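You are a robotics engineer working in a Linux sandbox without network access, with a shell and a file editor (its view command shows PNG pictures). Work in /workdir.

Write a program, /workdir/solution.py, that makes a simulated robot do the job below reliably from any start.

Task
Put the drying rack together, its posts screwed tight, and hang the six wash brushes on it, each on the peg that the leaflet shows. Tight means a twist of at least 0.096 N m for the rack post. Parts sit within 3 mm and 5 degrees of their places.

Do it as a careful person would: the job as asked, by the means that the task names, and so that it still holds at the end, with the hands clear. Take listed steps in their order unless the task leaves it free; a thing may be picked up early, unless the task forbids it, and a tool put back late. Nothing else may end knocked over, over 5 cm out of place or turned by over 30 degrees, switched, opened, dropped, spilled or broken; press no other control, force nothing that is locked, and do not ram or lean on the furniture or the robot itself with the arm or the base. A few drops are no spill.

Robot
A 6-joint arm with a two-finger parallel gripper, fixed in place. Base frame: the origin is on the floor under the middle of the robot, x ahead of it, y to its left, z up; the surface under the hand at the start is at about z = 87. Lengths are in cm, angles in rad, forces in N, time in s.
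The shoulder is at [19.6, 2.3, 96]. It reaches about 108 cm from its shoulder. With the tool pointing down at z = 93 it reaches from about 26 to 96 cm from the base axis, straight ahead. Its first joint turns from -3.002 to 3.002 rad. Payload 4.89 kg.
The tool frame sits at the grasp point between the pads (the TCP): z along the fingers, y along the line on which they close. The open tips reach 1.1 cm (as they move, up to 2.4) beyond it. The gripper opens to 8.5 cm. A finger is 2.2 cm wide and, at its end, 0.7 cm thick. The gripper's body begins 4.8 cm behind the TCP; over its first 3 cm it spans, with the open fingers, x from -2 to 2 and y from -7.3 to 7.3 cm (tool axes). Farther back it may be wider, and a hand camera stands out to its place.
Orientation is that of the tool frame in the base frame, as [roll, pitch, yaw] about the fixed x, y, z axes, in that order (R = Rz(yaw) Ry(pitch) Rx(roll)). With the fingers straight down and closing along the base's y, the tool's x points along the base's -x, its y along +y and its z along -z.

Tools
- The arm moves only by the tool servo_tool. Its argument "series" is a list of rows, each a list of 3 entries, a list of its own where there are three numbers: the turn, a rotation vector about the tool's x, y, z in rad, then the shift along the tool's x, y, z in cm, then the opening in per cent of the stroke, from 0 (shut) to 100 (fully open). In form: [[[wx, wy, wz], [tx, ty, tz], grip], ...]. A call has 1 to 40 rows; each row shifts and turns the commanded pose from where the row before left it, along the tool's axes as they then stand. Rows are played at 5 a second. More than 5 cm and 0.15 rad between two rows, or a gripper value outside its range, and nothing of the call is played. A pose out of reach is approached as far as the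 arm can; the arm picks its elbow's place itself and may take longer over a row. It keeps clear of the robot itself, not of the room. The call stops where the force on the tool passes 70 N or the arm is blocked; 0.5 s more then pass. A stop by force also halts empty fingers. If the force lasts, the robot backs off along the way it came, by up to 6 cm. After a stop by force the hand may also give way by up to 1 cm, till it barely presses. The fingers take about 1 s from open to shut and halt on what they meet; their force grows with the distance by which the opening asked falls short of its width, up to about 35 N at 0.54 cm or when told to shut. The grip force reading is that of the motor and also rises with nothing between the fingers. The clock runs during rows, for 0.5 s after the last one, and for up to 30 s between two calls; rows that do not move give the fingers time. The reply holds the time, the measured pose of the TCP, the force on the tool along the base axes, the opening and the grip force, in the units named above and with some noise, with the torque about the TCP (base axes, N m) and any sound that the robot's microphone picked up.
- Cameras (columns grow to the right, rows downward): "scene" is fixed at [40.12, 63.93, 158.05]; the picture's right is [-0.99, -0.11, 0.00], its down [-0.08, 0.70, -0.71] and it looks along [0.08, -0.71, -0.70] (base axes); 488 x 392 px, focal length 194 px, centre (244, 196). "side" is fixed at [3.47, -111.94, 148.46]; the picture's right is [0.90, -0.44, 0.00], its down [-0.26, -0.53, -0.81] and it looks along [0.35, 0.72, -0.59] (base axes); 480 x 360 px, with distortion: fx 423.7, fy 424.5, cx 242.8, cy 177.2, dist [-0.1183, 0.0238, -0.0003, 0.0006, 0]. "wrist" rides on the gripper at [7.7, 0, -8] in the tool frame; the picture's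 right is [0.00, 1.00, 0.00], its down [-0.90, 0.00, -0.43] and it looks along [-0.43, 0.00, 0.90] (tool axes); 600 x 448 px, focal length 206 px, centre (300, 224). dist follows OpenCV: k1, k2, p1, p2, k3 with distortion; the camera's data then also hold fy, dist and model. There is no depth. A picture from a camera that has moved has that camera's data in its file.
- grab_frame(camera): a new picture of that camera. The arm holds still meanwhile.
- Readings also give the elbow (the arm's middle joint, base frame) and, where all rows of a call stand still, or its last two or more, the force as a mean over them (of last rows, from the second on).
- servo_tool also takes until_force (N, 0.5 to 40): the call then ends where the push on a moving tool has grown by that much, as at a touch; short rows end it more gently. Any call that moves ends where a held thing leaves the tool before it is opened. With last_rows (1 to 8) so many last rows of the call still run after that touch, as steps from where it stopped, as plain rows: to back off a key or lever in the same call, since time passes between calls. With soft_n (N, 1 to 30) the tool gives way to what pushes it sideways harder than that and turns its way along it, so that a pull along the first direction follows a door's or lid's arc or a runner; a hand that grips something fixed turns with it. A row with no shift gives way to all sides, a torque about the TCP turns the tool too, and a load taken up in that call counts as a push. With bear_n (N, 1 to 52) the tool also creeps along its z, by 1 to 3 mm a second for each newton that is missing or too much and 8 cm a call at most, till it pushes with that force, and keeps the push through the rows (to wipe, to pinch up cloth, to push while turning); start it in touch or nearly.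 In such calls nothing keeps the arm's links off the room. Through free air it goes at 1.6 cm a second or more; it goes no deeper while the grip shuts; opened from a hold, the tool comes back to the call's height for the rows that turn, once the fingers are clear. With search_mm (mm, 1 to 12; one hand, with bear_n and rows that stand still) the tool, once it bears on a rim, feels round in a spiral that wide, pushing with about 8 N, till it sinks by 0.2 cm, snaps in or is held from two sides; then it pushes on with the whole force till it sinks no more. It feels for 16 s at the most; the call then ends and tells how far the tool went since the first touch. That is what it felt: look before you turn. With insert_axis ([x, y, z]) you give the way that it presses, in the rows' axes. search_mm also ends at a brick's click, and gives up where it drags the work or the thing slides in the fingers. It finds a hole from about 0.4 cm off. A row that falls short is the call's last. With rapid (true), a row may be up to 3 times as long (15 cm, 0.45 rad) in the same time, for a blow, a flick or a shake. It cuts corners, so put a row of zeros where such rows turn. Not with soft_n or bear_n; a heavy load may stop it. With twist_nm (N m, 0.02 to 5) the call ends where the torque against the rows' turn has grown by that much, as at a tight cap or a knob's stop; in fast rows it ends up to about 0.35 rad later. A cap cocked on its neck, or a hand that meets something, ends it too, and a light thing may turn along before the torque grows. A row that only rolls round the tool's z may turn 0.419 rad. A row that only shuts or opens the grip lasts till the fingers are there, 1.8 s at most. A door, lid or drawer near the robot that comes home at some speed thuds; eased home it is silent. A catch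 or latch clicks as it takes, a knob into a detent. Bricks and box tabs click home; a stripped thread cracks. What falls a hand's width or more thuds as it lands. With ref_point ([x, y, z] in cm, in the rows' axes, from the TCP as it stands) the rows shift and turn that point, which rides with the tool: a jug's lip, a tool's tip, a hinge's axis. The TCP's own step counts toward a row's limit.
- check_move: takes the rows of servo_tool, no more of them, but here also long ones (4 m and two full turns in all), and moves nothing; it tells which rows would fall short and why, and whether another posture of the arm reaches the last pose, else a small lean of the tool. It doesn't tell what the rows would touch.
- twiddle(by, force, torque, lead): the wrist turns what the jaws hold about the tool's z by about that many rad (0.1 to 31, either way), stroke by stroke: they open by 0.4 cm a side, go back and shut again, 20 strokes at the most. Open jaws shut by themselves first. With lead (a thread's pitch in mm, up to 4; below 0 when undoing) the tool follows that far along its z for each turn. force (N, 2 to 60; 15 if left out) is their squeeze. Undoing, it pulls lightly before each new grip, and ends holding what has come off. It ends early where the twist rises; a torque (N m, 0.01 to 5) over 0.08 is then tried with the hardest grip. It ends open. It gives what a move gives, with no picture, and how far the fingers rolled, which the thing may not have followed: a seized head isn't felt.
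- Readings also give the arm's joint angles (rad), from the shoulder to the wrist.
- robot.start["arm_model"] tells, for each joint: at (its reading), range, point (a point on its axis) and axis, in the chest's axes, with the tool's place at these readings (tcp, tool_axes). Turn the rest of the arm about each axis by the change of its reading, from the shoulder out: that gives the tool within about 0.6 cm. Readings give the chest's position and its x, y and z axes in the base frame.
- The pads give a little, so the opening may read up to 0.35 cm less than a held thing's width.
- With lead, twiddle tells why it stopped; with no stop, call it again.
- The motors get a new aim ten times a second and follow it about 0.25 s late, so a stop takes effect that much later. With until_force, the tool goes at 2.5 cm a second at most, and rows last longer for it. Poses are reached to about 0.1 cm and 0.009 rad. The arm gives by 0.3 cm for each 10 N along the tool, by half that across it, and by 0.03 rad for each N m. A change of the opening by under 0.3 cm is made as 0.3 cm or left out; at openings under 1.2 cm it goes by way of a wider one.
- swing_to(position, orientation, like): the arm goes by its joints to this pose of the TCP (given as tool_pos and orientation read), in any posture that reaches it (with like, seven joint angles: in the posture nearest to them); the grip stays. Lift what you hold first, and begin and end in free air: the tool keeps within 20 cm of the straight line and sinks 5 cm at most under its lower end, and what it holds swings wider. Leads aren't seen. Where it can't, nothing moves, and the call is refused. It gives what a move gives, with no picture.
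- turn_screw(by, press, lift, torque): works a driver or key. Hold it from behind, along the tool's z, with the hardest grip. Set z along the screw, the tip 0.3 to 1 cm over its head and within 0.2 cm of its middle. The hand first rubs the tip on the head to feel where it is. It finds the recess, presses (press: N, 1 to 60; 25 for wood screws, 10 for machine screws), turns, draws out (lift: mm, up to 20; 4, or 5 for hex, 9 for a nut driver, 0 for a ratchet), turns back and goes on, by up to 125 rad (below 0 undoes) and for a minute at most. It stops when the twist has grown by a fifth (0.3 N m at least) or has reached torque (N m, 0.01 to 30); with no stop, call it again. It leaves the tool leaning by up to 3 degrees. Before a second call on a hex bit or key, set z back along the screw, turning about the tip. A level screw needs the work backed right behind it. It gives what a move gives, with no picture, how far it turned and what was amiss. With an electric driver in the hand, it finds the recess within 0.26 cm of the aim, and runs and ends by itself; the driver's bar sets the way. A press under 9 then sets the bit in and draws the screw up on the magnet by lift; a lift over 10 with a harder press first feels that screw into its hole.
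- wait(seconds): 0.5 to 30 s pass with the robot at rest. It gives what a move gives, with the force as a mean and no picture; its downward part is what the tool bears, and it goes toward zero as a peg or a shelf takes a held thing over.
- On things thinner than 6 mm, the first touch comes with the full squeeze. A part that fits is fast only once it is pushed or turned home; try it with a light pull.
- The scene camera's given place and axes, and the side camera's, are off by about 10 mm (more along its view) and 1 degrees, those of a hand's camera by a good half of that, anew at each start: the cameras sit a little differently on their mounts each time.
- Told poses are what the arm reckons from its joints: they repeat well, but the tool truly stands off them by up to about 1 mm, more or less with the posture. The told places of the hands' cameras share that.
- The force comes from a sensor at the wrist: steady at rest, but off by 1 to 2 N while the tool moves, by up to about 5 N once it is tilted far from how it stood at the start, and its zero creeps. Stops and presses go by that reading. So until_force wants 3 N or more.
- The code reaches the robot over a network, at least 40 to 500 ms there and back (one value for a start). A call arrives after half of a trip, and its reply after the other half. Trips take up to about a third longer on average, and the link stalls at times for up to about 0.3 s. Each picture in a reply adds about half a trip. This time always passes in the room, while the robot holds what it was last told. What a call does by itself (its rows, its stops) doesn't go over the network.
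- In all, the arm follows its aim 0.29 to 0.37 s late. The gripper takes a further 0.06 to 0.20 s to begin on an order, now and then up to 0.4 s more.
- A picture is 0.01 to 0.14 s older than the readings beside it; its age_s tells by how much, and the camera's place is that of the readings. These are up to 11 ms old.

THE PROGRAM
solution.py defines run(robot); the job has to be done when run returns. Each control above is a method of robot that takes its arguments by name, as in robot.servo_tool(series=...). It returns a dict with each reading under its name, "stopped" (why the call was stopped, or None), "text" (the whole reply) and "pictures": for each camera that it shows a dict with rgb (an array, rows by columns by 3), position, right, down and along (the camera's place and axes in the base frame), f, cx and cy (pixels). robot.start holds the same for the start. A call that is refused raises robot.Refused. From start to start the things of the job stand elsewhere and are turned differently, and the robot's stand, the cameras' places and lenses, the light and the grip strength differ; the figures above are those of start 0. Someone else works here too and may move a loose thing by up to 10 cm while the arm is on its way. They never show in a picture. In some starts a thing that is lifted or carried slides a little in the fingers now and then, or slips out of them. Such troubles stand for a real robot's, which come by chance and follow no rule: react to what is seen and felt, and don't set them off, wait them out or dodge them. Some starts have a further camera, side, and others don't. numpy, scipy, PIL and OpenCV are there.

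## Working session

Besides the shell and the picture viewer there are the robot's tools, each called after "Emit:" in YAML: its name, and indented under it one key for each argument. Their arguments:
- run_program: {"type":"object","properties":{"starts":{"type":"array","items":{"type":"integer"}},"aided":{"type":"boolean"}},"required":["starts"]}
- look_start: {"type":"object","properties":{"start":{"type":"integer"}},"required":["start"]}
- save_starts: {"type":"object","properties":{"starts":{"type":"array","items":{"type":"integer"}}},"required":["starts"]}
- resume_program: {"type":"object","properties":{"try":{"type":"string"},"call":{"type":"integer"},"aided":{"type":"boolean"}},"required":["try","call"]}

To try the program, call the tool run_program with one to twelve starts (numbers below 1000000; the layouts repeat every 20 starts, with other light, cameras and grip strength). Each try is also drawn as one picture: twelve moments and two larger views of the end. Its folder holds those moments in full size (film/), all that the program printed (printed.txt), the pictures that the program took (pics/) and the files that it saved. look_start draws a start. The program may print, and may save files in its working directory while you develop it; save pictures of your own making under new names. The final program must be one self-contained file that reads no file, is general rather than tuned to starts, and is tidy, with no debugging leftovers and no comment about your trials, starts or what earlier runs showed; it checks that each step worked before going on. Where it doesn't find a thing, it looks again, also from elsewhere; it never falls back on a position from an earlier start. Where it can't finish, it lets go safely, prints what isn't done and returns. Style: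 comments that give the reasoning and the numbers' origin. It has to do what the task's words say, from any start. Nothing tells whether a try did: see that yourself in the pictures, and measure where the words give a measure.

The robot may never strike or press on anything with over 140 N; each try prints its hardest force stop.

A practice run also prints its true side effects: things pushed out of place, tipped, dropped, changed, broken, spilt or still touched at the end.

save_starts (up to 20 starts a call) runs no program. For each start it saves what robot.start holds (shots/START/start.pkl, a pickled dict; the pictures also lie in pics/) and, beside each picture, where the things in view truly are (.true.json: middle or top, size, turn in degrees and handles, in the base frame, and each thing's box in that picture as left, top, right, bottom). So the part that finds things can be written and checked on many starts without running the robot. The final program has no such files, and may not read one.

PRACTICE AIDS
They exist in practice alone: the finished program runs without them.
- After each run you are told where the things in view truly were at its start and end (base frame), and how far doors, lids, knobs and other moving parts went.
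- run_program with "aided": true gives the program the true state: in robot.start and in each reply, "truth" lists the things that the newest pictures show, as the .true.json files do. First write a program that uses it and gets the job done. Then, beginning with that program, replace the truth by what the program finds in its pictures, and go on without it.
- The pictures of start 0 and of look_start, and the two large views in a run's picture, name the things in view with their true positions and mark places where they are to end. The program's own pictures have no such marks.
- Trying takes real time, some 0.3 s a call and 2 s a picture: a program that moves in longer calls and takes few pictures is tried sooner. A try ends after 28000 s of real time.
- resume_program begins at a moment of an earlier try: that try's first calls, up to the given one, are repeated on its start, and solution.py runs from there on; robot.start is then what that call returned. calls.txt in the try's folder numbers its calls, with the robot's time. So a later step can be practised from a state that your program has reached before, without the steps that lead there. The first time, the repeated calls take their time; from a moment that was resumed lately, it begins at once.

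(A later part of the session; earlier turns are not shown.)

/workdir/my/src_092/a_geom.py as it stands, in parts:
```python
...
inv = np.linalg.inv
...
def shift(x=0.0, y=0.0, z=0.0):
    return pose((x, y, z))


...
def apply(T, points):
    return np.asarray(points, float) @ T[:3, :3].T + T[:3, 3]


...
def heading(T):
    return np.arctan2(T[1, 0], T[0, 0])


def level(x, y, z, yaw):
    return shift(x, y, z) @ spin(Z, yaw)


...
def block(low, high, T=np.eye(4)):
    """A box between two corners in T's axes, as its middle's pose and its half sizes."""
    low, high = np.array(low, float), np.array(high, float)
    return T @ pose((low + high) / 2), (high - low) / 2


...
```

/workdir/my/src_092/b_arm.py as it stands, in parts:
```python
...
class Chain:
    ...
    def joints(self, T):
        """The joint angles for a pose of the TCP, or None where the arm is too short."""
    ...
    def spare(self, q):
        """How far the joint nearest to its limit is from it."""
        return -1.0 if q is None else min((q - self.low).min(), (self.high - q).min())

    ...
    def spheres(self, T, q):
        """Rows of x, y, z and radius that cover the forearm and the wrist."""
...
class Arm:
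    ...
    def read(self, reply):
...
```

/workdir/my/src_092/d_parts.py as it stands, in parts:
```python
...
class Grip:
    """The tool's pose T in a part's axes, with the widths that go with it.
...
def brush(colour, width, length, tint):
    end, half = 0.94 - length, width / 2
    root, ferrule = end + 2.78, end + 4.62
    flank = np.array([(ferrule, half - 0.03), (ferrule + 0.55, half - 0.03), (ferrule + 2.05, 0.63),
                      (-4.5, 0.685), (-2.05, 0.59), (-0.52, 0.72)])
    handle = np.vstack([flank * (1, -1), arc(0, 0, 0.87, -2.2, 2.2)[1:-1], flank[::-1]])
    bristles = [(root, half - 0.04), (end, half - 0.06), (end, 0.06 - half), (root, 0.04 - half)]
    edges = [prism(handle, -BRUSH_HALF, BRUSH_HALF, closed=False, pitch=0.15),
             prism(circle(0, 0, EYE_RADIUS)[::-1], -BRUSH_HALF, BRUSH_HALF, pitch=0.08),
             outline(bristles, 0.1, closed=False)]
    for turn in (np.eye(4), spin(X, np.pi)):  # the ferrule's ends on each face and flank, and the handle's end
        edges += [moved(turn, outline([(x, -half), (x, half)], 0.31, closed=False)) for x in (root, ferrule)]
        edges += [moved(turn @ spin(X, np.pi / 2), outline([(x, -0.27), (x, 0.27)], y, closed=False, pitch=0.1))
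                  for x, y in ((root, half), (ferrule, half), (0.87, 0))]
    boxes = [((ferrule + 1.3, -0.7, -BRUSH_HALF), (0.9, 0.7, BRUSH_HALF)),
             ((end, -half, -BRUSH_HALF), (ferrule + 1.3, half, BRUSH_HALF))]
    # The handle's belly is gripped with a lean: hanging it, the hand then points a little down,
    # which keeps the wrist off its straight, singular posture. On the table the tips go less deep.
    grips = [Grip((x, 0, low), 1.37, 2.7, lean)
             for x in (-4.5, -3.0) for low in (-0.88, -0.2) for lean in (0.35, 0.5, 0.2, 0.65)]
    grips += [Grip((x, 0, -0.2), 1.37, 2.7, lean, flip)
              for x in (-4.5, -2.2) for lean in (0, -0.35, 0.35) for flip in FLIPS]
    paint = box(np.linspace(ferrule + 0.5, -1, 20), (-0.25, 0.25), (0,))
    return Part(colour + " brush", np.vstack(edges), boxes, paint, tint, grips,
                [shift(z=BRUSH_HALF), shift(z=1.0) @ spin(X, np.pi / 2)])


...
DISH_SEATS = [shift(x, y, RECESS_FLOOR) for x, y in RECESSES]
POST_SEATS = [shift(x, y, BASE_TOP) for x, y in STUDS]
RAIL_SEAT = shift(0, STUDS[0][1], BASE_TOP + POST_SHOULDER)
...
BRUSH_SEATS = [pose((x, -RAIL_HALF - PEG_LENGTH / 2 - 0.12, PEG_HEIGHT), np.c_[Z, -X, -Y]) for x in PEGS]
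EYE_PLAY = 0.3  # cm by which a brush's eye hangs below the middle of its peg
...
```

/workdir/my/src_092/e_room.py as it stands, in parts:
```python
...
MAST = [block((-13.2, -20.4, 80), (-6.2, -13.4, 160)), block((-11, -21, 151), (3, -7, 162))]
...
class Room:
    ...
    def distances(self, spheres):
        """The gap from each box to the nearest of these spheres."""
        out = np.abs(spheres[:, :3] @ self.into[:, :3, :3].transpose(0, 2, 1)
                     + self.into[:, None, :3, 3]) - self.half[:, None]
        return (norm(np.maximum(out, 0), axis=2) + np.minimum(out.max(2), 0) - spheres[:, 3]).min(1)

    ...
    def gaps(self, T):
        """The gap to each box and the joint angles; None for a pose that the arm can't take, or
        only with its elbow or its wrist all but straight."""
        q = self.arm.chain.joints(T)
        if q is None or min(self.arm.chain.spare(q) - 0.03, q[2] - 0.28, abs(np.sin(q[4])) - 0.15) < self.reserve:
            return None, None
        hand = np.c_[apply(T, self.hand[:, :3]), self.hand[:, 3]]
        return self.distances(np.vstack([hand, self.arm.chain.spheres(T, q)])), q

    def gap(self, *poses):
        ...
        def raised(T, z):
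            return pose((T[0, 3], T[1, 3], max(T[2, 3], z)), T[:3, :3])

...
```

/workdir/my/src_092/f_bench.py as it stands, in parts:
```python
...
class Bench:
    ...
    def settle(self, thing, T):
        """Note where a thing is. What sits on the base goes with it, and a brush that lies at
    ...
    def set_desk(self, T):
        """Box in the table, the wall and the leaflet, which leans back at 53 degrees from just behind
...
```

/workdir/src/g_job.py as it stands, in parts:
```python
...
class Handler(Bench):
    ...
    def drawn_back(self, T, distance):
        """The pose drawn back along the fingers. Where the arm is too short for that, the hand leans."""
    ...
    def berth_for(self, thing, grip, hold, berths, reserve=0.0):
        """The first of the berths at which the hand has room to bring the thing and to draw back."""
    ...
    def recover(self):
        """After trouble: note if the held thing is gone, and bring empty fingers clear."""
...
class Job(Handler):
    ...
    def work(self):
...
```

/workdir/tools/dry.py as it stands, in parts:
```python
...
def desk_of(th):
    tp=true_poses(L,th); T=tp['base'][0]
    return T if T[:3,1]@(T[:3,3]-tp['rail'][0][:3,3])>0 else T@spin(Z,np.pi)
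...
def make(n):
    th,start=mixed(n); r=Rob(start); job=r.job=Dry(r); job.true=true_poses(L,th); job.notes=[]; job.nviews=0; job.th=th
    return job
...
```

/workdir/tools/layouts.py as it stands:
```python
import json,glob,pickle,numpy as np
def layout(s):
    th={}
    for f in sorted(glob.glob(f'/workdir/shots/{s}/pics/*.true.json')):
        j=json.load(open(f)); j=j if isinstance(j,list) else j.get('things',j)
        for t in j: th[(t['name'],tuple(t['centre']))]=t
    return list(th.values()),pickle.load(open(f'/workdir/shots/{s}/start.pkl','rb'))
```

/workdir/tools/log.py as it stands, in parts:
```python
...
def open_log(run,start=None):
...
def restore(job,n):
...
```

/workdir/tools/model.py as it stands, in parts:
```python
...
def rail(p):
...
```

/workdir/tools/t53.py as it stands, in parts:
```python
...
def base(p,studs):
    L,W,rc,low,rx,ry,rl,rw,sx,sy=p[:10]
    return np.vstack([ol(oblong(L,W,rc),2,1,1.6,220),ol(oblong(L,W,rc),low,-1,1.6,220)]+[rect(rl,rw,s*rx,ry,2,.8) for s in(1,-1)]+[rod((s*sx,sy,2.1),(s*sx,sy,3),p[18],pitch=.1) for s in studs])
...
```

```bash
cd /workdir && cat my/dry_b.txt | head -20; ps aux --sort=-%cpu | head -5; (cd tools && time timeout 400 python3 dry.py 17)
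```

```text
USER       PID %CPU %MEM    VSZ   RSS TTY      STAT START   TIME COMMAND
root         1  0.4  0.4  69320 16560 ?        S<Ll Dec28   6:42 /process_api --firecracker-init --addr 0.0.0.0:2024 --max-ws-buffer-size 32768 --block-local-connections --log-vsock-port 5002 --control-vsock-port 5001 --listen-vsock-port 2024 --tcp-readiness-only --auth-required
root     22903  0.4  0.0      0     0 ?        I    Dec28   1:04 [kdamond.0]
root     26523  0.0  0.0      0     0 ?        I    01:29   0:00 [kworker/1:0-events_power_efficient]
17 rows 1656 cpu 7 short -7.5 cal8 yell:g21 blac:g7 bad  near ['lid 0.9 black brush']
   black brush: the black brush does not hang square x1
real	0m8.249s
user	0m7.918s
sys	0m0.124s
```

```bash
cd /workdir/tools && for n in 2002 2003 2006 2007 2010 2011; do echo "-- $n"; timeout 80 python3 dry.py $n | cut -c1-400; done
```

```text
-- 2002
-- 2003
(15, 17)2003 rows 1776 cpu 15 short -5.8 cal8 red :g21 gree:g21 whit:g23 NOLEVEL blac:g23 bad  near 
   no level x1; black brush: the black brush does not hang square x1
-- 2006
-- 2007
-- 2010
(15, 17)2010 rows 2048 cpu 18 short -8.2 cal8 red :g1 gree:g21 whit:g15 blac:g3 bad  near 
   white brush: the white brush has to be taken another way x1; black brush: the black brush does not hang square x1
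-- 2011
(14, 17)2011 rows 1687 cpu 8 short -7.4 cal8 red :g21 yell:g21 gree:g21 blue:g21 blac:g23 bad  near 
   black brush: the black brush does not hang square x1lib:222: UserWarning: Gimbal lock detected. Setting third angle to zero since it is not possible to uniquely determine all angles.
lib:222: UserWarning: Gimbal lock detected. Setting third angle to zero since it is not possible to uniquely determine all angles.
```

```bash
cd /workdir/tools && cat > t171.py <<'E'
from dry import *
np.set_printoptions(precision=2, suppress=True, linewidth=200)
def built(n):
    job=make(n); T=desk_of(job.th); job.set_desk(T); job.fixtures[-1]=block((-55, 20, 0), (-22, 30, 18.2), job.desk)
    for thing, seat in zip((*job.dishes, *job.posts, job.rail), (*DISH_SEATS, *POST_SEATS, RAIL_SEAT)): thing.T = T @ seat; thing.lost=False
    return job
def margins(job,k,grips=None):
    b=job.brushes[k]; berth=[job.rail.T@shift(*o)@BRUSH_SEATS[k] for o in [(0, -3.6, 0), (0, -2.5, 0),(0,0,0)]]
    for j,o in enumerate(job.brushes): o.T=job.rail.T@raised(BRUSH_SEATS[j],-EYE_PLAY) if j<k else None
    out=[]
    for g in grips or b.part.grips:
        room=job.room(b,width=g.opening,loaded=False); room.reserve=-10
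        hands=[T@g.T for T in berth]; hands.append(job.drawn_back(hands[-1],g.clear))
        m=[]
        for T in hands:
            q=job.arm.chain.joints(T)
            if q is None: m.append([-9]*4); continue
            gp=room.gaps(T)[0]
            m.append([min(job.arm.chain.spare(q)-.03,q[2]-.28,abs(np.sin(q[4]))-.15),gp[0],gp[1:-2].min(),gp[-2:].min()])
        out.append(np.min(m,0))
    return np.array(out)
if __name__=='__main__':
  for n in [int(a) for a in sys.argv[1:]] or range(20):
    job=built(n); f=job.arm.chain.foot
    s='%d desk %s yaw %.0f foot %s rel %s|'%(n,job.desk[:3,3],np.degrees(heading(job.desk)),f[:2],apply(inv(job.desk),f)[:2])
    for k in (0,3,4,5):
        m=margins(job,k); ok=(m[:,0]>.05)&(m[:,1]>0)&(m[:,2]>.1)
        s+=' k%d n%d/%d mast %.1f'%(k,(ok&(m[:,3]>.1)).sum(),ok.sum(),m[ok,3].max() if ok.any() else -99)
    print(s)
E
python3 t171.py 2>&1 | grep -v Gimbal
```

```text
0 desk [ 46.4 -61.9  87. ] yaw -89 foot [6.   0.02] rel [-62.62 -39.31]| k0 n16/16 mast 7.1 k3 n16/16 mast 7.5 k4 n16/16 mast 7.6 k5 n16/16 mast 8.2
1 desk [ 43.5 -54.7  87. ] yaw -89 foot [6.01 0.  ] rel [-55.35 -36.53]| k0 n18/18 mast 6.0 k3 n18/18 mast 10.9 k4 n18/18 mast 12.6 k5 n18/18 mast 14.3
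2 desk [ 54.7 -66.8  87. ] yaw -96 foot [6.01 0.  ] rel [-61.34 -55.41]| k0 n20/20 mast 9.9 k3 n20/20 mast 11.3 k4 n18/18 mast 12.1 k5 n16/16 mast 12.1
3 desk [ 47.2 -70.2  87. ] yaw -99 foot [ 6.   -0.01] rel [-62.88 -51.67]| k0 n16/16 mast 8.1 k3 n16/16 mast 8.0 k4 n16/16 mast 8.5 k5 n16/16 mast 9.5
4 desk [ 47.4 -58.2  87. ] yaw -85 foot [6. 0.] rel [-61.59 -36.17]| k0 n18/18 mast 9.9 k3 n18/18 mast 15.0 k4 n16/16 mast 8.0 k5 n16/16 mast 8.4
5 desk [ 43.4 -64.3  87. ] yaw -100 foot [5.99 0.01] rel [-56.84 -48.01]| k0 n16/16 mast 6.8 k3 n16/16 mast 6.5 k4 n16/16 mast 6.5 k5 n16/16 mast 6.3
6 desk [ 55.6 -58.3  87. ] yaw -92 foot [6.02 0.01] rel [-56.54 -51.58]| k0 n16/16 mast 9.0 k3 n16/16 mast 10.1 k4 n16/16 mast 10.4 k5 n16/16 mast 10.8
7 desk [ 49.3 -67.3  87. ] yaw -91 foot [ 6.01 -0.02] rel [-66.51 -44.46]| k0 n16/16 mast 8.2 k3 n16/16 mast 8.7 k4 n16/16 mast 9.5 k5 n16/16 mast 10.9
8 desk [ 49.8 -53.7  87. ] yaw -91 foot [5.99 0.  ] rel [-52.93 -44.74]| k0 n16/16 mast 8.0 k3 n16/16 mast 8.3 k4 n16/16 mast 8.3 k5 n16/16 mast 8.4
9 desk [ 35.3 -63.2  87. ] yaw -134 foot [6. 0.] rel [-25.11 -64.98]| k0 n19/19 mast 7.9 k3 n21/21 mast 4.8 k4 n21/21 mast 3.9 k5 n21/21 mast 2.8
10 desk [ 78.5 -29.7  87. ] yaw -92 foot [6.02 0.  ] rel [-27.15 -73.47]| k0 n17/17 mast 25.4 k3 n21/21 mast 24.3 k4 n21/21 mast 24.0 k5 n21/21 mast 23.7
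11 desk [ 78.8 -24.4  87. ] yaw -83 foot [6. 0.] rel [-33.09 -69.28]| k0 n21/21 mast 24.8 k3 n21/21 mast 24.8 k4 n21/21 mast 24.8 k5 n21/21 mast 24.8
12 desk [ 38.  -68.4  87. ] yaw -137 foot [5.99 0.  ] rel [-23.24 -71.86]| k0 n17/17 mast 10.1 k3 n21/21 mast 6.7 k4 n21/21 mast 5.6 k5 n21/21 mast 4.9
13 desk [ 47.7 -51.3  87. ] yaw -91 foot [6. 0.] rel [-50.56 -42.59]| k0 n16/16 mast 7.5 k3 n16/16 mast 7.6 k4 n16/16 mast 7.7 k5 n16/16 mast 7.8
14 desk [ 47.5 -65.2  87. ] yaw -85 foot [6.   0.01] rel [-68.58 -35.66]| k0 n18/18 mast 12.7 k3 n16/16 mast 8.1 k4 n16/16 mast 9.1 k5 n16/16 mast 10.7
15 desk [ 43.4 -63.8  87. ] yaw -77 foot [ 6.01 -0.01] rel [-70.57 -22.08]| k0 n24/24 mast 10.3 k3 n22/22 mast 17.0 k4 n20/20 mast 9.7 k5 n20/20 mast 12.2
16 desk [ 58.7 -69.8  87. ] yaw -82 foot [5.99 0.  ] rel [-76.46 -42.48]| k0 n16/16 mast 11.1 k3 n16/16 mast 14.8 k4 n16/16 mast 17.0 k5 n14/14 mast 18.7
17 desk [ 27.  -67.8  87. ] yaw -144 foot [ 5.99 -0.02] rel [-22.84 -67.18]| k0 n17/17 mast 6.5 k3 n21/21 mast 2.4 k4 n8/21 mast 1.5 k5 n3/21 mast 0.3
18 desk [ 48.4 -58.5  87. ] yaw -87 foot [6.01 0.01] rel [-60.65 -39.27]| k0 n16/16 mast 7.6 k3 n16/16 mast 8.1 k4 n16/16 mast 8.2 k5 n16/16 mast 8.6
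19 desk [ 50.1 -58.6  87. ] yaw -89 foot [6.02 0.  ] rel [-59.36 -43.05]| k0 n16/16 mast 7.9 k3 n16/16 mast 8.5 k4 n16/16 mast 8.7 k5 n16/16 mast 9.0
```

```bash
cd /workdir/tools && cat > t172.py <<'E'
from t171 import *
job=built(17)
specs=[(x,low,l,fl) for x in (-4.5,-3.0) for low in (-0.88,-0.2) for l in (0.5,0.65,0.8,0.9) for fl in (0,)]+[(x,-0.2,l,np.pi) for x in (-4.5,-2.2) for l in (0,.1,.2,.5,.65)]
grips=[Grip((x,0,low),1.37,2.7,l,fl) for x,low,l,fl in specs]
m=margins(job,5,grips); m4=margins(job,4,grips)
for s,a,b in zip(specs,m,m4): print(np.round(s,2),a,b)
T0=job.base.T
for dx,dy,yaw in [(0,0,0),(-2,-1,0),(-4,-1.5,0),(-6,-2,0),(0,-3,0),(0,-2,.1),(0,-2,-.1),(0,-3,.2),(-3,-3,.1),(-3,-4,.2)]:
    T=T0@level(dx,dy,0,yaw); job.settle(job.base,T)
    for thing, seat in zip((*job.dishes, *job.posts, job.rail), (*DISH_SEATS, *POST_SEATS, RAIL_SEAT)): thing.T = T @ seat
    m=margins(job,5); ok=(m[:,0]>.05)&(m[:,1]>0)&(m[:,2]>.1)
    print(dx,dy,yaw,'n%d/%d mast %.1f'%((ok&(m[:,3]>.1)).sum(),ok.sum(),m[ok,3].max()), 'g0',m[0])
E
python3 t172.py 2>&1 | grep -v Gimbal
```

```text
[-4.5  -0.88  0.5   0.  ] [ 0.41 14.23  0.59 -0.56] [ 0.37 14.23  0.59  0.48]
[-4.5  -0.88  0.65  0.  ] [ 0.49 14.34  0.54  0.26] [ 0.45 14.34  0.54  1.49]
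[-4.5  -0.88  0.8   0.  ] [ 0.54 14.47  0.29  1.31] [ 0.5  14.47  0.29  2.33]
[-4.5  -0.88  0.9   0.  ] [ 0.56 14.55 -0.07  2.16] [ 0.51 14.55 -0.07  2.96]
[-4.5 -0.2  0.5  0. ] [ 0.42 14.23  0.93 -0.9 ] [ 0.38 14.23  0.93  0.31]
[-4.5  -0.2   0.65  0.  ] [ 0.5  14.34  0.93  0.04] [ 0.46 14.34  0.93  1.17]
[-4.5 -0.2  0.8  0. ] [ 0.55 14.47  0.86  1.07] [ 0.5  14.47  0.86  2.13]
[-4.5 -0.2  0.9  0. ] [ 0.57 14.55  0.51  1.8 ] [ 0.52 14.55  0.51  2.72]
[-3.   -0.88  0.5   0.  ] [ 0.41 15.73  0.59 -0.63] [ 0.37 15.73  0.59  0.58]
[-3.   -0.88  0.65  0.  ] [ 0.49 15.84  0.32  0.28] [ 0.45 15.84  0.32  1.47]
[-3.   -0.88  0.8   0.  ] [ 0.54 15.97  0.01  1.29] [ 0.5  15.97  0.01  2.34]
[-3.   -0.88  0.9   0.  ] [ 0.56 16.05 -0.19  2.05] [ 0.51 16.05 -0.19  2.93]
[-3.  -0.2  0.5  0. ] [ 0.42 15.73  0.93 -0.9 ] [ 0.38 15.73  0.93  0.26]
[-3.   -0.2   0.65  0.  ] [ 0.5  15.84  0.87  0.12] [ 0.46 15.84  0.87  1.07]
[-3.  -0.2  0.8  0. ] [ 0.55 15.97  0.64  1.04] [ 0.5  15.97  0.64  2.18]
[-3.  -0.2  0.9  0. ] [ 0.57 16.05  0.42  1.73] [ 0.52 16.05  0.42  2.73]
[-4.5  -0.2   0.    3.14] [ 0.34 -0.7   0.87  0.83] [ 0.39 -0.7   0.87  1.06]
[-4.5  -0.2   0.1   3.14] [ 0.35  2.09  0.91 -1.22] [ 0.4   2.08  0.91 -0.49]
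[-4.5  -0.2   0.2   3.14] [ 0.38  5.12  0.93 -1.59] [ 0.42  5.06  0.93 -0.66]
[-4.5  -0.2   0.5   3.14] [ 0.54 10.53  0.93 -0.9 ] [ 0.57 10.53  0.93  0.31]
[-4.5  -0.2   0.65  3.14] [ 0.62 12.67  0.93  0.04] [ 0.64 12.67  0.93  1.17]
[-2.2  -0.2   0.    3.14] [ 0.34  1.6   0.87 -0.38] [0.39 1.6  0.87 0.03]
[-2.2  -0.2   0.1   3.14] [ 0.35  4.39  0.91 -1.7 ] [ 0.4   4.38  0.91 -0.59]
[-2.2  -0.2   0.2   3.14] [ 0.38  7.42  0.93 -1.71] [ 0.42  7.36  0.93 -0.76]
[-2.2  -0.2   0.5   3.14] [ 0.54 12.83  0.69 -0.86] [ 0.57 12.83  0.69  0.18]
[-2.2  -0.2   0.65  3.14] [ 0.62 14.97  0.54  0.15] [ 0.64 14.97  0.54  1.02]
0 0 0 n3/21 mast 0.3 g0 [ 0.3   9.82  0.58 -1.17]
-2 -1 0 n4/21 mast 0.6 g0 [ 0.29  9.79  0.58 -0.93]
-4 -1.5 0 n4/21 mast 0.8 g0 [ 0.28  9.75  0.58 -0.82]
-6 -2 0 n6/21 mast 1.2 g0 [ 0.26  9.7   0.58 -0.4 ]
0 -3 0 n0/21 mast -0.9 g0 [ 0.33  9.97  0.58 -2.53]
0 -2 0.1 n0/21 mast -0.7 g0 [ 0.35 10.36  0.58 -2.28]
0 -2 -0.1 n0/21 mast -0.2 g0 [ 0.24  9.61  0.58 -1.7 ]
0 -3 0.2 n0/21 mast -0.2 g0 [ 0.26 11.13  0.58 -2.8 ]
-3 -3 0.1 n0/21 mast -0.3 g0 [ 0.36 10.27  0.58 -2.04]
-3 -4 0.2 n0/21 mast -0.6 g0 [ 0.27 10.99  0.58 -2.46]
```

```bash
cd /workdir && (cd tools && timeout 280 python3 dry.py 2>&1 | grep -v "Gimbal" > ../my/dry_old.txt); python3 - <<'E'
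import re
p='/workdir/src/e_room.py'; s=open(p).read()
old="""        return self.distances(np.vstack([hand, self.arm.chain.spheres(T, q)])), q
"""
new="""        gaps = self.distances(np.vstack([hand, self.arm.chain.spheres(T, q)]))
        gaps[-len(MAST):] -= 7.0 * self.reserve  # tipping the hand by 0.1 rad brings the arm up to 0.7 cm nearer
        return gaps, q
"""
assert old in s; open(p,'w').write(s.replace(old,new))
p='/workdir/src/d_parts.py'; s=open(p).read()
old="""    # The handle's belly is gripped with a lean: hanging it, the hand then points a little down,
    # which keeps the wrist off its straight, singular posture. On the table the tips go less deep.
    grips = [Grip((x, 0, low), 1.37, 2.7, lean)
             for x in (-4.5, -3.0) for low in (-0.88, -0.2) for lean in (0.35, 0.5, 0.2, 0.65)]
"""
new="""    # The handle's belly is gripped with a lean: hanging it, the hand then points a little down,
    # which keeps the wrist off its straight, singular posture; steeply down, it keeps the elbow
    # off the mast, too. On the table the tips go less deep.
    grips = [Grip((x, 0, low), 1.37, 2.7, lean)
             for x in (-4.5, -3.0) for low in (-0.88, -0.2) for lean in (0.35, 0.5, 0.2, 0.65, 0.8, 0.9)]
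"""
assert old in s; open(p,'w').write(s.replace(old,new))
E
(cd tools && timeout 280 python3 dry.py 2>&1 | grep -v "Gimbal" > ../my/dry_new.txt); grep rows my/dry_old.txt | cut -c1-200; echo; grep rows my/dry_new.txt | cut -c1-200; grep -v rows my/dry_new.txt | sort | uniq -c
```

```text
0 rows 1547 cpu 7 short -1.7 cal8 post:g1 rail:g1 bad  near 
1 rows 1594 cpu 9 short -9.4 cal8 dish:g1 post:g2 bad  near 
2 rows 1706 cpu 12 short -0.8 cal8 gree:g21 bad  near 
3 rows 1687 cpu 12 short -0.7 cal8 dish:g1 post:g1 rail:g1 red :g21 gree:g21 whit:g21 blac:g21 bad  near 
4 rows 1631 cpu 8 short -4.2 cal8 post:g1 bad  near 
5 rows 1804 cpu 11 short -1.9 cal8 post:g1 gree:g21 whit:g21 bad  near 
6 rows 1580 cpu 7 short 0.4 cal8 bad  near 
7 rows 1814 cpu 13 short -0.6 cal8 dish:g1 post:g1 gree:g2 gree:g4 bad  near 
8 rows 1639 cpu 8 short -6.7 cal8 post:g2 rail:g1 bad  near 
9 rows 1682 cpu 7 short -8.5 cal8 post:g1 yell:g21 blue:g21 blac:g21 bad  near 
10 rows 1680 cpu 7 short 0.1 cal8 post:g1 yell:g21 blue:g21 bad  near 
11 rows 1807 cpu 19 short -1.4 cal8 post:g1 yell:g21 bad  near 
12 rows 1645 cpu 14 short -3.0 cal8 post:g5 red :g1 yell:g21 bad  near ['lid 1.7 red brush']
13 rows 1633 cpu 7 short -9.9 cal8 post:g1 bad  near 
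14 rows 1692 cpu 10 short -0.7 cal8 post:g1 red :g21 yell:g21 blue:g21 blac:g21 bad  near 
15 rows 1572 cpu 7 short -1.5 cal8 dish:g1 rail:g1 bad  near 
16 rows 1982 cpu 17 short -0.8 cal8 dish:g24 dish:g16 post:g1 rail:g16 yell:g18 gree:g18 blue:g18 bad  near 
17 rows 1656 cpu 7 short -7.5 cal8 yell:g21 blac:g7 bad  near ['lid 0.9 black brush']
18 rows 1599 cpu 7 short -3.4 cal8 dish:g8 post:g1 rail:g1 bad  near 
19 rows 1874 cpu 10 short -2.7 cal8 post:g1 bad  near 

0 rows 1547 cpu 7 short -1.7 cal8 post:g1 rail:g1 bad  near 
1 rows 1594 cpu 8 short -9.4 cal8 dish:g1 post:g2 bad  near 
2 rows 1706 cpu 10 short -0.8 cal8 gree:g29 bad  near 
3 rows 1687 cpu 9 short -0.7 cal8 dish:g1 post:g1 rail:g1 red :g29 gree:g29 whit:g29 blac:g29 bad  near 
4 rows 1631 cpu 7 short -4.2 cal8 post:g1 bad  near 
5 rows 1804 cpu 9 short -1.9 cal8 post:g1 gree:g29 whit:g29 bad  near 
6 rows 1580 cpu 6 short 0.4 cal8 bad  near 
7 rows 1814 cpu 11 short -0.6 cal8 dish:g1 post:g1 gree:g2 gree:g6 bad  near 
8 rows 1639 cpu 7 short -6.7 cal8 post:g2 rail:g1 bad  near 
9 rows 1682 cpu 7 short -8.5 cal8 post:g1 yell:g29 blue:g29 blac:g29 bad  near 
10 rows 1680 cpu 7 short 0.1 cal8 post:g1 yell:g29 blue:g29 bad  near 
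11 rows 1807 cpu 21 short -1.4 cal8 post:g1 yell:g29 bad  near 
12 rows 1645 cpu 15 short -3.0 cal8 post:g5 red :g1 yell:g29 bad  near ['lid 1.7 red brush']
13 rows 1633 cpu 8 short -9.9 cal8 post:g1 bad  near 
14 rows 1692 cpu 11 short -0.7 cal8 post:g1 red :g29 yell:g29 blue:g29 blac:g29 bad  near 
15 rows 1572 cpu 8 short -1.5 cal8 dish:g1 rail:g1 bad  near 
16 rows 1982 cpu 20 short -0.8 cal8 dish:g24 dish:g16 post:g1 rail:g16 yell:g26 gree:g26 blue:g26 bad  near 
17 rows 1742 cpu 9 short -7.5 cal8 yell:g29 blac:g10 bad  near 
18 rows 1599 cpu 7 short -3.4 cal8 dish:g8 post:g1 rail:g1 bad  near 
19 rows 1874 cpu 12 short -2.7 cal8 post:g1 bad  near 
     18    black brush: the black brush does not hang square x1
      1    black brush: the black brush has to be taken another way x1; black brush: the black brush does not hang square x1
      1    green brush: the green brush has to be taken another way x1; black brush: the black brush does not hang square x1
```

```bash
cd /workdir/tools && cat > t173.py <<'E'
from log import *
np.set_printoptions(precision=2, suppress=True, linewidth=200)
job=open_log('094')
v=restore(job,63)
for b in job.brushes[5:]: job.settle(b,b.T)
b=job.brushes[5]; rail=job.rail
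print('brush in desk',(inv(job.desk)@b.T)[:3,3],np.degrees(heading(inv(job.desk)@b.T)))
for i,f in enumerate(job.fixtures): print(i,(inv(job.desk)@f[0])[:3,3],f[1])
berth=[rail.T@shift(*o)@BRUSH_SEATS[5] for o in [(0, -3.6, 0), (0, -2.5, 0),(0,0,0)]]
room=job.room(b,width=2.7,loaded=False)
for i,g in enumerate(b.part.grips):
    at=b.T@g.T; out=[]
    for T in (at,job.drawn_back(at,g.clear)):
        gp,q=room.gaps(T)
        out.append(None if gp is None else 'tab %.2f gap %.2f #%d'%(gp[0],gp[1:].min(),np.argmin(gp[1:])+1))
    print(i,g.place,'%.2f'%np.arccos(-g.T[2,2]),[job.berth_for(b,g,g.T,[berth],r) for r in (0.1,0.02,0)],out)
E
python3 t173.py
```

```text
brush in desk [-33.06 -12.81   1.55] 101.54439339762439
0 [  0.   4. -25.] [200.  36.  25.]
1 [-0. 44. 50.] [200.  16.  50.]
2 [ 0.   24.82  8.36] [27. 18. 10.]
3 [-38.5   16.17   9.1 ] [16.5  13.83  9.1 ]
0 [-4.5   0.   -0.88] 0.35 [None, None, None] ['tab 0.77 gap 1.46 #4', 'tab 5.47 gap 3.40 #3']
1 [-4.5   0.   -0.88] 0.50 [None, None, None] ['tab 0.79 gap 1.33 #4', 'tab 5.18 gap 1.67 #3']
2 [-4.5   0.   -0.88] 0.20 [None, None, None] ['tab 0.74 gap 1.60 #4', 'tab 5.64 gap 4.55 #4']
3 [-4.5   0.   -0.88] 0.65 [None, None, 0] ['tab 0.80 gap -0.07 #3', 'tab 4.78 gap 0.28 #3']
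4 [-4.5   0.   -0.88] 0.80 [0, 0, 0] ['tab 0.76 gap -3.81 #3', 'tab 4.24 gap -2.57 #3']
5 [-4.5   0.   -0.88] 0.90 [None, None, None] ['tab -0.60 gap -5.93 #3', None]
6 [-4.5  0.  -0.2] 0.35 [None, None, None] ['tab 1.45 gap 1.69 #4', 'tab 6.15 gap 3.40 #3']
7 [-4.5  0.  -0.2] 0.50 [None, None, None] ['tab 1.47 gap 1.68 #4', 'tab 5.86 gap 1.67 #3']
8 [-4.5  0.  -0.2] 0.20 [None, None, None] ['tab 1.42 gap 1.71 #4', 'tab 6.32 gap 5.22 #4']
9 [-4.5  0.  -0.2] 0.65 [None, None, None] ['tab 1.48 gap 0.46 #3', 'tab 5.46 gap 0.28 #3']
10 [-4.5  0.  -0.2] 0.80 [0, 0, 0] ['tab 1.44 gap -3.18 #3', 'tab 4.92 gap -1.96 #3']
11 [-4.5  0.  -0.2] 0.90 [0, 0, 0] ['tab 0.08 gap -5.25 #3', None]
12 [-3.    0.   -0.88] 0.35 [None, None, None] ['tab 0.77 gap 0.08 #4', 'tab 5.47 gap 1.93 #3']
13 [-3.    0.   -0.88] 0.50 [None, None, None] ['tab 0.79 gap 0.07 #4', 'tab 5.18 gap 0.20 #3']
14 [-3.    0.   -0.88] 0.20 [None, None, None] ['tab 0.74 gap 0.11 #4', 'tab 5.64 gap 3.96 #3']
15 [-3.    0.   -0.88] 0.65 [None, None, 0] ['tab 0.80 gap -0.91 #3', 'tab 4.78 gap -1.19 #3']
16 [-3.    0.   -0.88] 0.80 [None, None, 0] ['tab 0.76 gap -4.01 #3', 'tab 4.24 gap -2.85 #3']
17 [-3.    0.   -0.88] 0.90 [None, None, None] ['tab -0.60 gap -5.93 #3', None]
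18 [-3.   0.  -0.2] 0.35 [None, None, None] ['tab 1.45 gap 0.42 #4', 'tab 6.15 gap 1.93 #3']
19 [-3.   0.  -0.2] 0.50 [None, None, None] ['tab 1.47 gap 0.43 #4', 'tab 5.86 gap 0.20 #3']
20 [-3.   0.  -0.2] 0.20 [None, None, None] ['tab 1.42 gap 0.41 #4', 'tab 6.32 gap 3.96 #3']
21 [-3.   0.  -0.2] 0.65 [None, None, None] ['tab 1.48 gap -0.30 #3', 'tab 5.46 gap -1.19 #3']
22 [-3.   0.  -0.2] 0.80 [0, 0, 0] ['tab 1.44 gap -3.33 #3', 'tab 4.92 gap -2.22 #3']
23 [-3.   0.  -0.2] 0.90 [0, 0, 0] ['tab 0.08 gap -5.25 #3', None]
24 [-4.5  0.  -0.2] 0.00 [None, None, None] ['tab 1.36 gap 1.76 #4', 'tab 6.36 gap 5.54 #4']
25 [-4.5  0.  -0.2] 0.00 [None, None, None] ['tab 1.36 gap 1.76 #4', 'tab 6.36 gap 5.54 #4']
26 [-4.5  0.  -0.2] 0.35 [None, None, None] ['tab 1.45 gap 2.16 #4', 'tab 6.15 gap 5.34 #5']
27 [-4.5  0.  -0.2] 0.35 [None, None, None] ['tab 1.45 gap 2.16 #4', 'tab 6.15 gap 5.34 #5']
28 [-4.5  0.  -0.2] 0.35 [None, None, None] ['tab 1.45 gap 1.69 #4', 'tab 6.15 gap 3.40 #3']
29 [-4.5  0.  -0.2] 0.35 [None, None, None] ['tab 1.45 gap 1.69 #4', 'tab 6.15 gap 4.96 #4']
30 [-2.2  0.  -0.2] 0.00 [None, None, None] ['tab 1.36 gap 0.16 #4', 'tab 6.36 gap 5.16 #4']
31 [-2.2  0.  -0.2] 0.00 [None, 0, 0] ['tab 1.36 gap 0.16 #4', 'tab 6.36 gap 5.16 #4']
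32 [-2.2  0.  -0.2] 0.35 [None, None, None] ['tab 1.45 gap 0.74 #4', 'tab 6.15 gap 5.70 #4']
33 [-2.2  0.  -0.2] 0.35 [None, None, None] ['tab 1.45 gap 0.74 #4', 'tab 6.15 gap 5.70 #4']
34 [-2.2  0.  -0.2] 0.35 [None, None, None] ['tab 1.45 gap 0.25 #4', 'tab 6.15 gap 1.15 #3']
35 [-2.2  0.  -0.2] 0.35 [None, None, None] ['tab 1.45 gap 0.25 #4', 'tab 6.15 gap 5.05 #4']
```

Emit:
look_start:
  start: 17

```text
time: 0.0
tool_pos: [49.47, -26.33, 118.77]
orientation: [-3.141, 0.0, -3.14]
contact_force: [0.0, 0.0, 0.0]
ft_torque: [0.0, 0.0, 0.0]
grip_width: 8.51
finger_force: 0.1
joint angles: [-0.812, 0.002, 0.0, 1.454, 1.457, 1.571, -0.812]
elbow: [6.59, 0.41, 138.49]
chest position: [-0.01, -0.02, 96.01]
chest axes: [[1.0, 0.0, 0.0], [0.0, 1.0, 0.0], [0.0, 0.0, 1.0]]
pictures: runs/095_start17/pics/000_scene.png, runs/095_start17/pics/000_wrist.png, runs/095_start17/pics/000_side.png
```

```bash
cd /workdir/tools && cat > t174.py <<'E'
from t171 import *
import warnings; warnings.simplefilter('ignore')
class Stop(Exception): pass
def attempt(s,name,step,*d):
    s.step=name
    for count in range(4):
        try:
            if count: s.recover()
            step(*d); return True
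        except Trouble as t: s.notes.append('<%s>'%str(t)[-28:])
    s.notes.append('FAILED '+name); raise Stop
Dry.attempt=attempt
Dry.regard_hung=Job.regard_hung
def one(n):
    job=built(n); m=margins(job,5); ok=(m[:,0]>.05)&(m[:,1]>0)&(m[:,2]>.1); best=m[ok,3].max() if ok.any() else -9
    job=make(n); t=time.process_time()
    try:
        with contextlib.redirect_stdout(io.StringIO()): job.work()
    except Stop: pass
    return '%d best %.1f cpu %.0f %s'%(n,best,time.process_time()-t,' '.join(job.notes[1:]))
if __name__=='__main__':
    from multiprocessing import Pool
    with Pool(2) as p:
        for o in p.imap_unordered(one,[int(a) for a in sys.argv[1:]]): print(o[:330],flush=True)
E
timeout 570 python3 t174.py 17 $(seq 2002 4 2042) $(seq 2003 4 2043)
```

```text
17 best 71.8 cpu 7 yell:g29 < has to be taken another way> blac:g10
2006 best 71.4 cpu 9 red :g29 yell:g29 gree:g29 whit:g2 < has to be taken another way> whit:g21 blac:g2 < has to be taken another way> blac:g10
2002 best 71.8 cpu 20 red :g29 yell:g29 gree:g29 blue:g31 whit:g25 < has to be taken another way> whit:g21 <ay leads to [ 17. -67. 105.]> <ay leads to [ 17. -67. 105.]> <ay leads to [ 17. -67. 105.]> FAILED white brush
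2014 best 71.2 cpu 11 yell:g29 blue:g25 < has to be taken another way> blue:g9 < has to be taken another way> whit:g21 < has to be taken another way> blac:g10
2010 best 71.5 cpu 16 red :g1 gree:g29 < has to be taken another way> whit:g21 < has to be taken another way> blac:g10
2018 best 72.6 cpu 6 yell:g29 blue:g29 whit:g1 blac:g31
2022 best 72.5 cpu 12 red :g29 yell:g29 gree:g29 blue:g29 blac:g2 < has to be taken another way> blac:g21
2026 best 71.6 cpu 9 yell:g29 < has to be taken another way> whit:g21 < has to be taken another way> blac:g10
2030 best 72.2 cpu 6 yell:g29 blue:g29 whit:g3 blac:g31
2034 best 72.2 cpu 7 red :g29 yell:g1 blue:g29 whit:g29 blac:g25 < has to be taken another way> blac:g21
2042 best 72.6 cpu 10 red :g29 yell:g29 gree:g29 blue:g29 blac:g31
2038 best 71.0 cpu 25 post:g2 red :g29 yell:g29 blue:g2 < has to be taken another way> whit:g21 <ay leads to [ 16. -65. 105.]> <ay leads to [ 16. -65. 105.]> <ay leads to [ 16. -65. 105.]> FAILED white brush
2003 best 71.5 cpu 12 red :g29 gree:g29 blue:g1 whit:g31 blac:g31
2011 best 72.4 cpu 8 red :g29 yell:g29 gree:g29 blue:g29 blac:g2 < has to be taken another way> blac:g21
2007 best 71.3 cpu 11 yell:g29 blue:g25 < has to be taken another way> blue:g9 < has to be taken another way> whit:g21 < has to be taken another way> blac:g10
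2015 best 72.4 cpu 7 red :g29 gree:g29 whit:g31 blac:g31
2019 best 71.6 cpu 9 yell:g29 blue:g25 < has to be taken another way> blue:g9 whit:g3 < has to be taken another way> blac:g10
2023 best 71.5 cpu 8 red :g29 yell:g29 blue:g29 < has to be taken another way> whit:g21 blac:g25 < has to be taken another way> blac:g10
2027 best 71.3 cpu 10 yell:g29 blue:g2 < has to be taken another way> whit:g21 < has to be taken another way> blac:g10
2031 best 72.4 cpu 6 yell:g29 whit:g1 blac:g3
2039 best 71.7 cpu 6 blue:g1 whit:g31 blac:g9
2035 best 72.0 cpu 7 red :g29 blue:g29 whit:g2 blac:g25 < has to be taken another way> blac:g21
2043 best 71.5 cpu 9 yell:g29 blue:g2 < has to be taken another way> whit:g21 < has to be taken another way> blac:g10
```

```bash
cd /workdir/tools && time timeout 400 python3 dry.py 2002 2038 2>&1 | grep -v Gimbal
```

```text
(16, 17)2002 rows 2206 cpu 22 short -6.9 cal8 red :g29 yell:g29 gree:g29 blue:g31 whit:g25 whit:g21 whit:g9 blac:g10 bad  near 
   white brush: the white brush has to be taken another way x1; white brush: no clear way leads to [ 17. -67. 105.] x2; black brush: the black brush has to be taken another way x1; black brush: the black brush does not hang square x1
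(19, 17)2038 rows 2280 cpu 26 short -8.6 cal8 post:g2 red :g29 yell:g29 blue:g2 whit:g21 whit:g9 blac:g10 bad  near 
   white brush: the white brush has to be taken another way x1; white brush: no clear way leads to [ 16. -65. 105.] x2; black brush: the black brush has to be taken another way x1; black brush: the black brush does not hang square x1
real	0m26.805s
user	0m48.162s
sys	0m0.095s
```

```bash
cd /workdir && sed -i 's/for lean in (0.35, 0.5, 0.2, 0.65, 0.8, 0.9)\]/for lean in (0.35, 0.5, 0.2, 0.65, 0.8)]/' src/d_parts.py && diff -r src my/src_092; tools/tidy.sh && cp solution.py my/cand_096.py && ./dev.sh && md5sum solution.py
```

```text
diff -r src/d_parts.py my/src_092/d_parts.py
158,159c158
<     # which keeps the wrist off its straight, singular posture; steeply down, it keeps the elbow
<     # off the mast, too. On the table the tips go less deep.
---
>     # which keeps the wrist off its straight, singular posture. On the table the tips go less deep.
161c160
<              for x in (-4.5, -3.0) for low in (-0.88, -0.2) for lean in (0.35, 0.5, 0.2, 0.65, 0.8)]
---
>              for x in (-4.5, -3.0) for low in (-0.88, -0.2) for lean in (0.35, 0.5, 0.2, 0.65)]
diff -r src/e_room.py my/src_092/e_room.py
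63,65c63
<         gaps = self.distances(np.vstack([hand, self.arm.chain.spheres(T, q)]))
<         gaps[-len(MAST):] -= 7.0 * self.reserve  # tipping the hand by 0.1 rad brings the arm up to 0.7 cm nearer
<         return gaps, q
---
>         return self.distances(np.vstack([hand, self.arm.chain.spheres(T, q)])), q
once: [] odd: [] 2210
19753307c03fe1a4ffdc83925f8b7eb7  solution.py
0bc579f752c4672dcdfe73dc6ca2c3d4  solution.py
```

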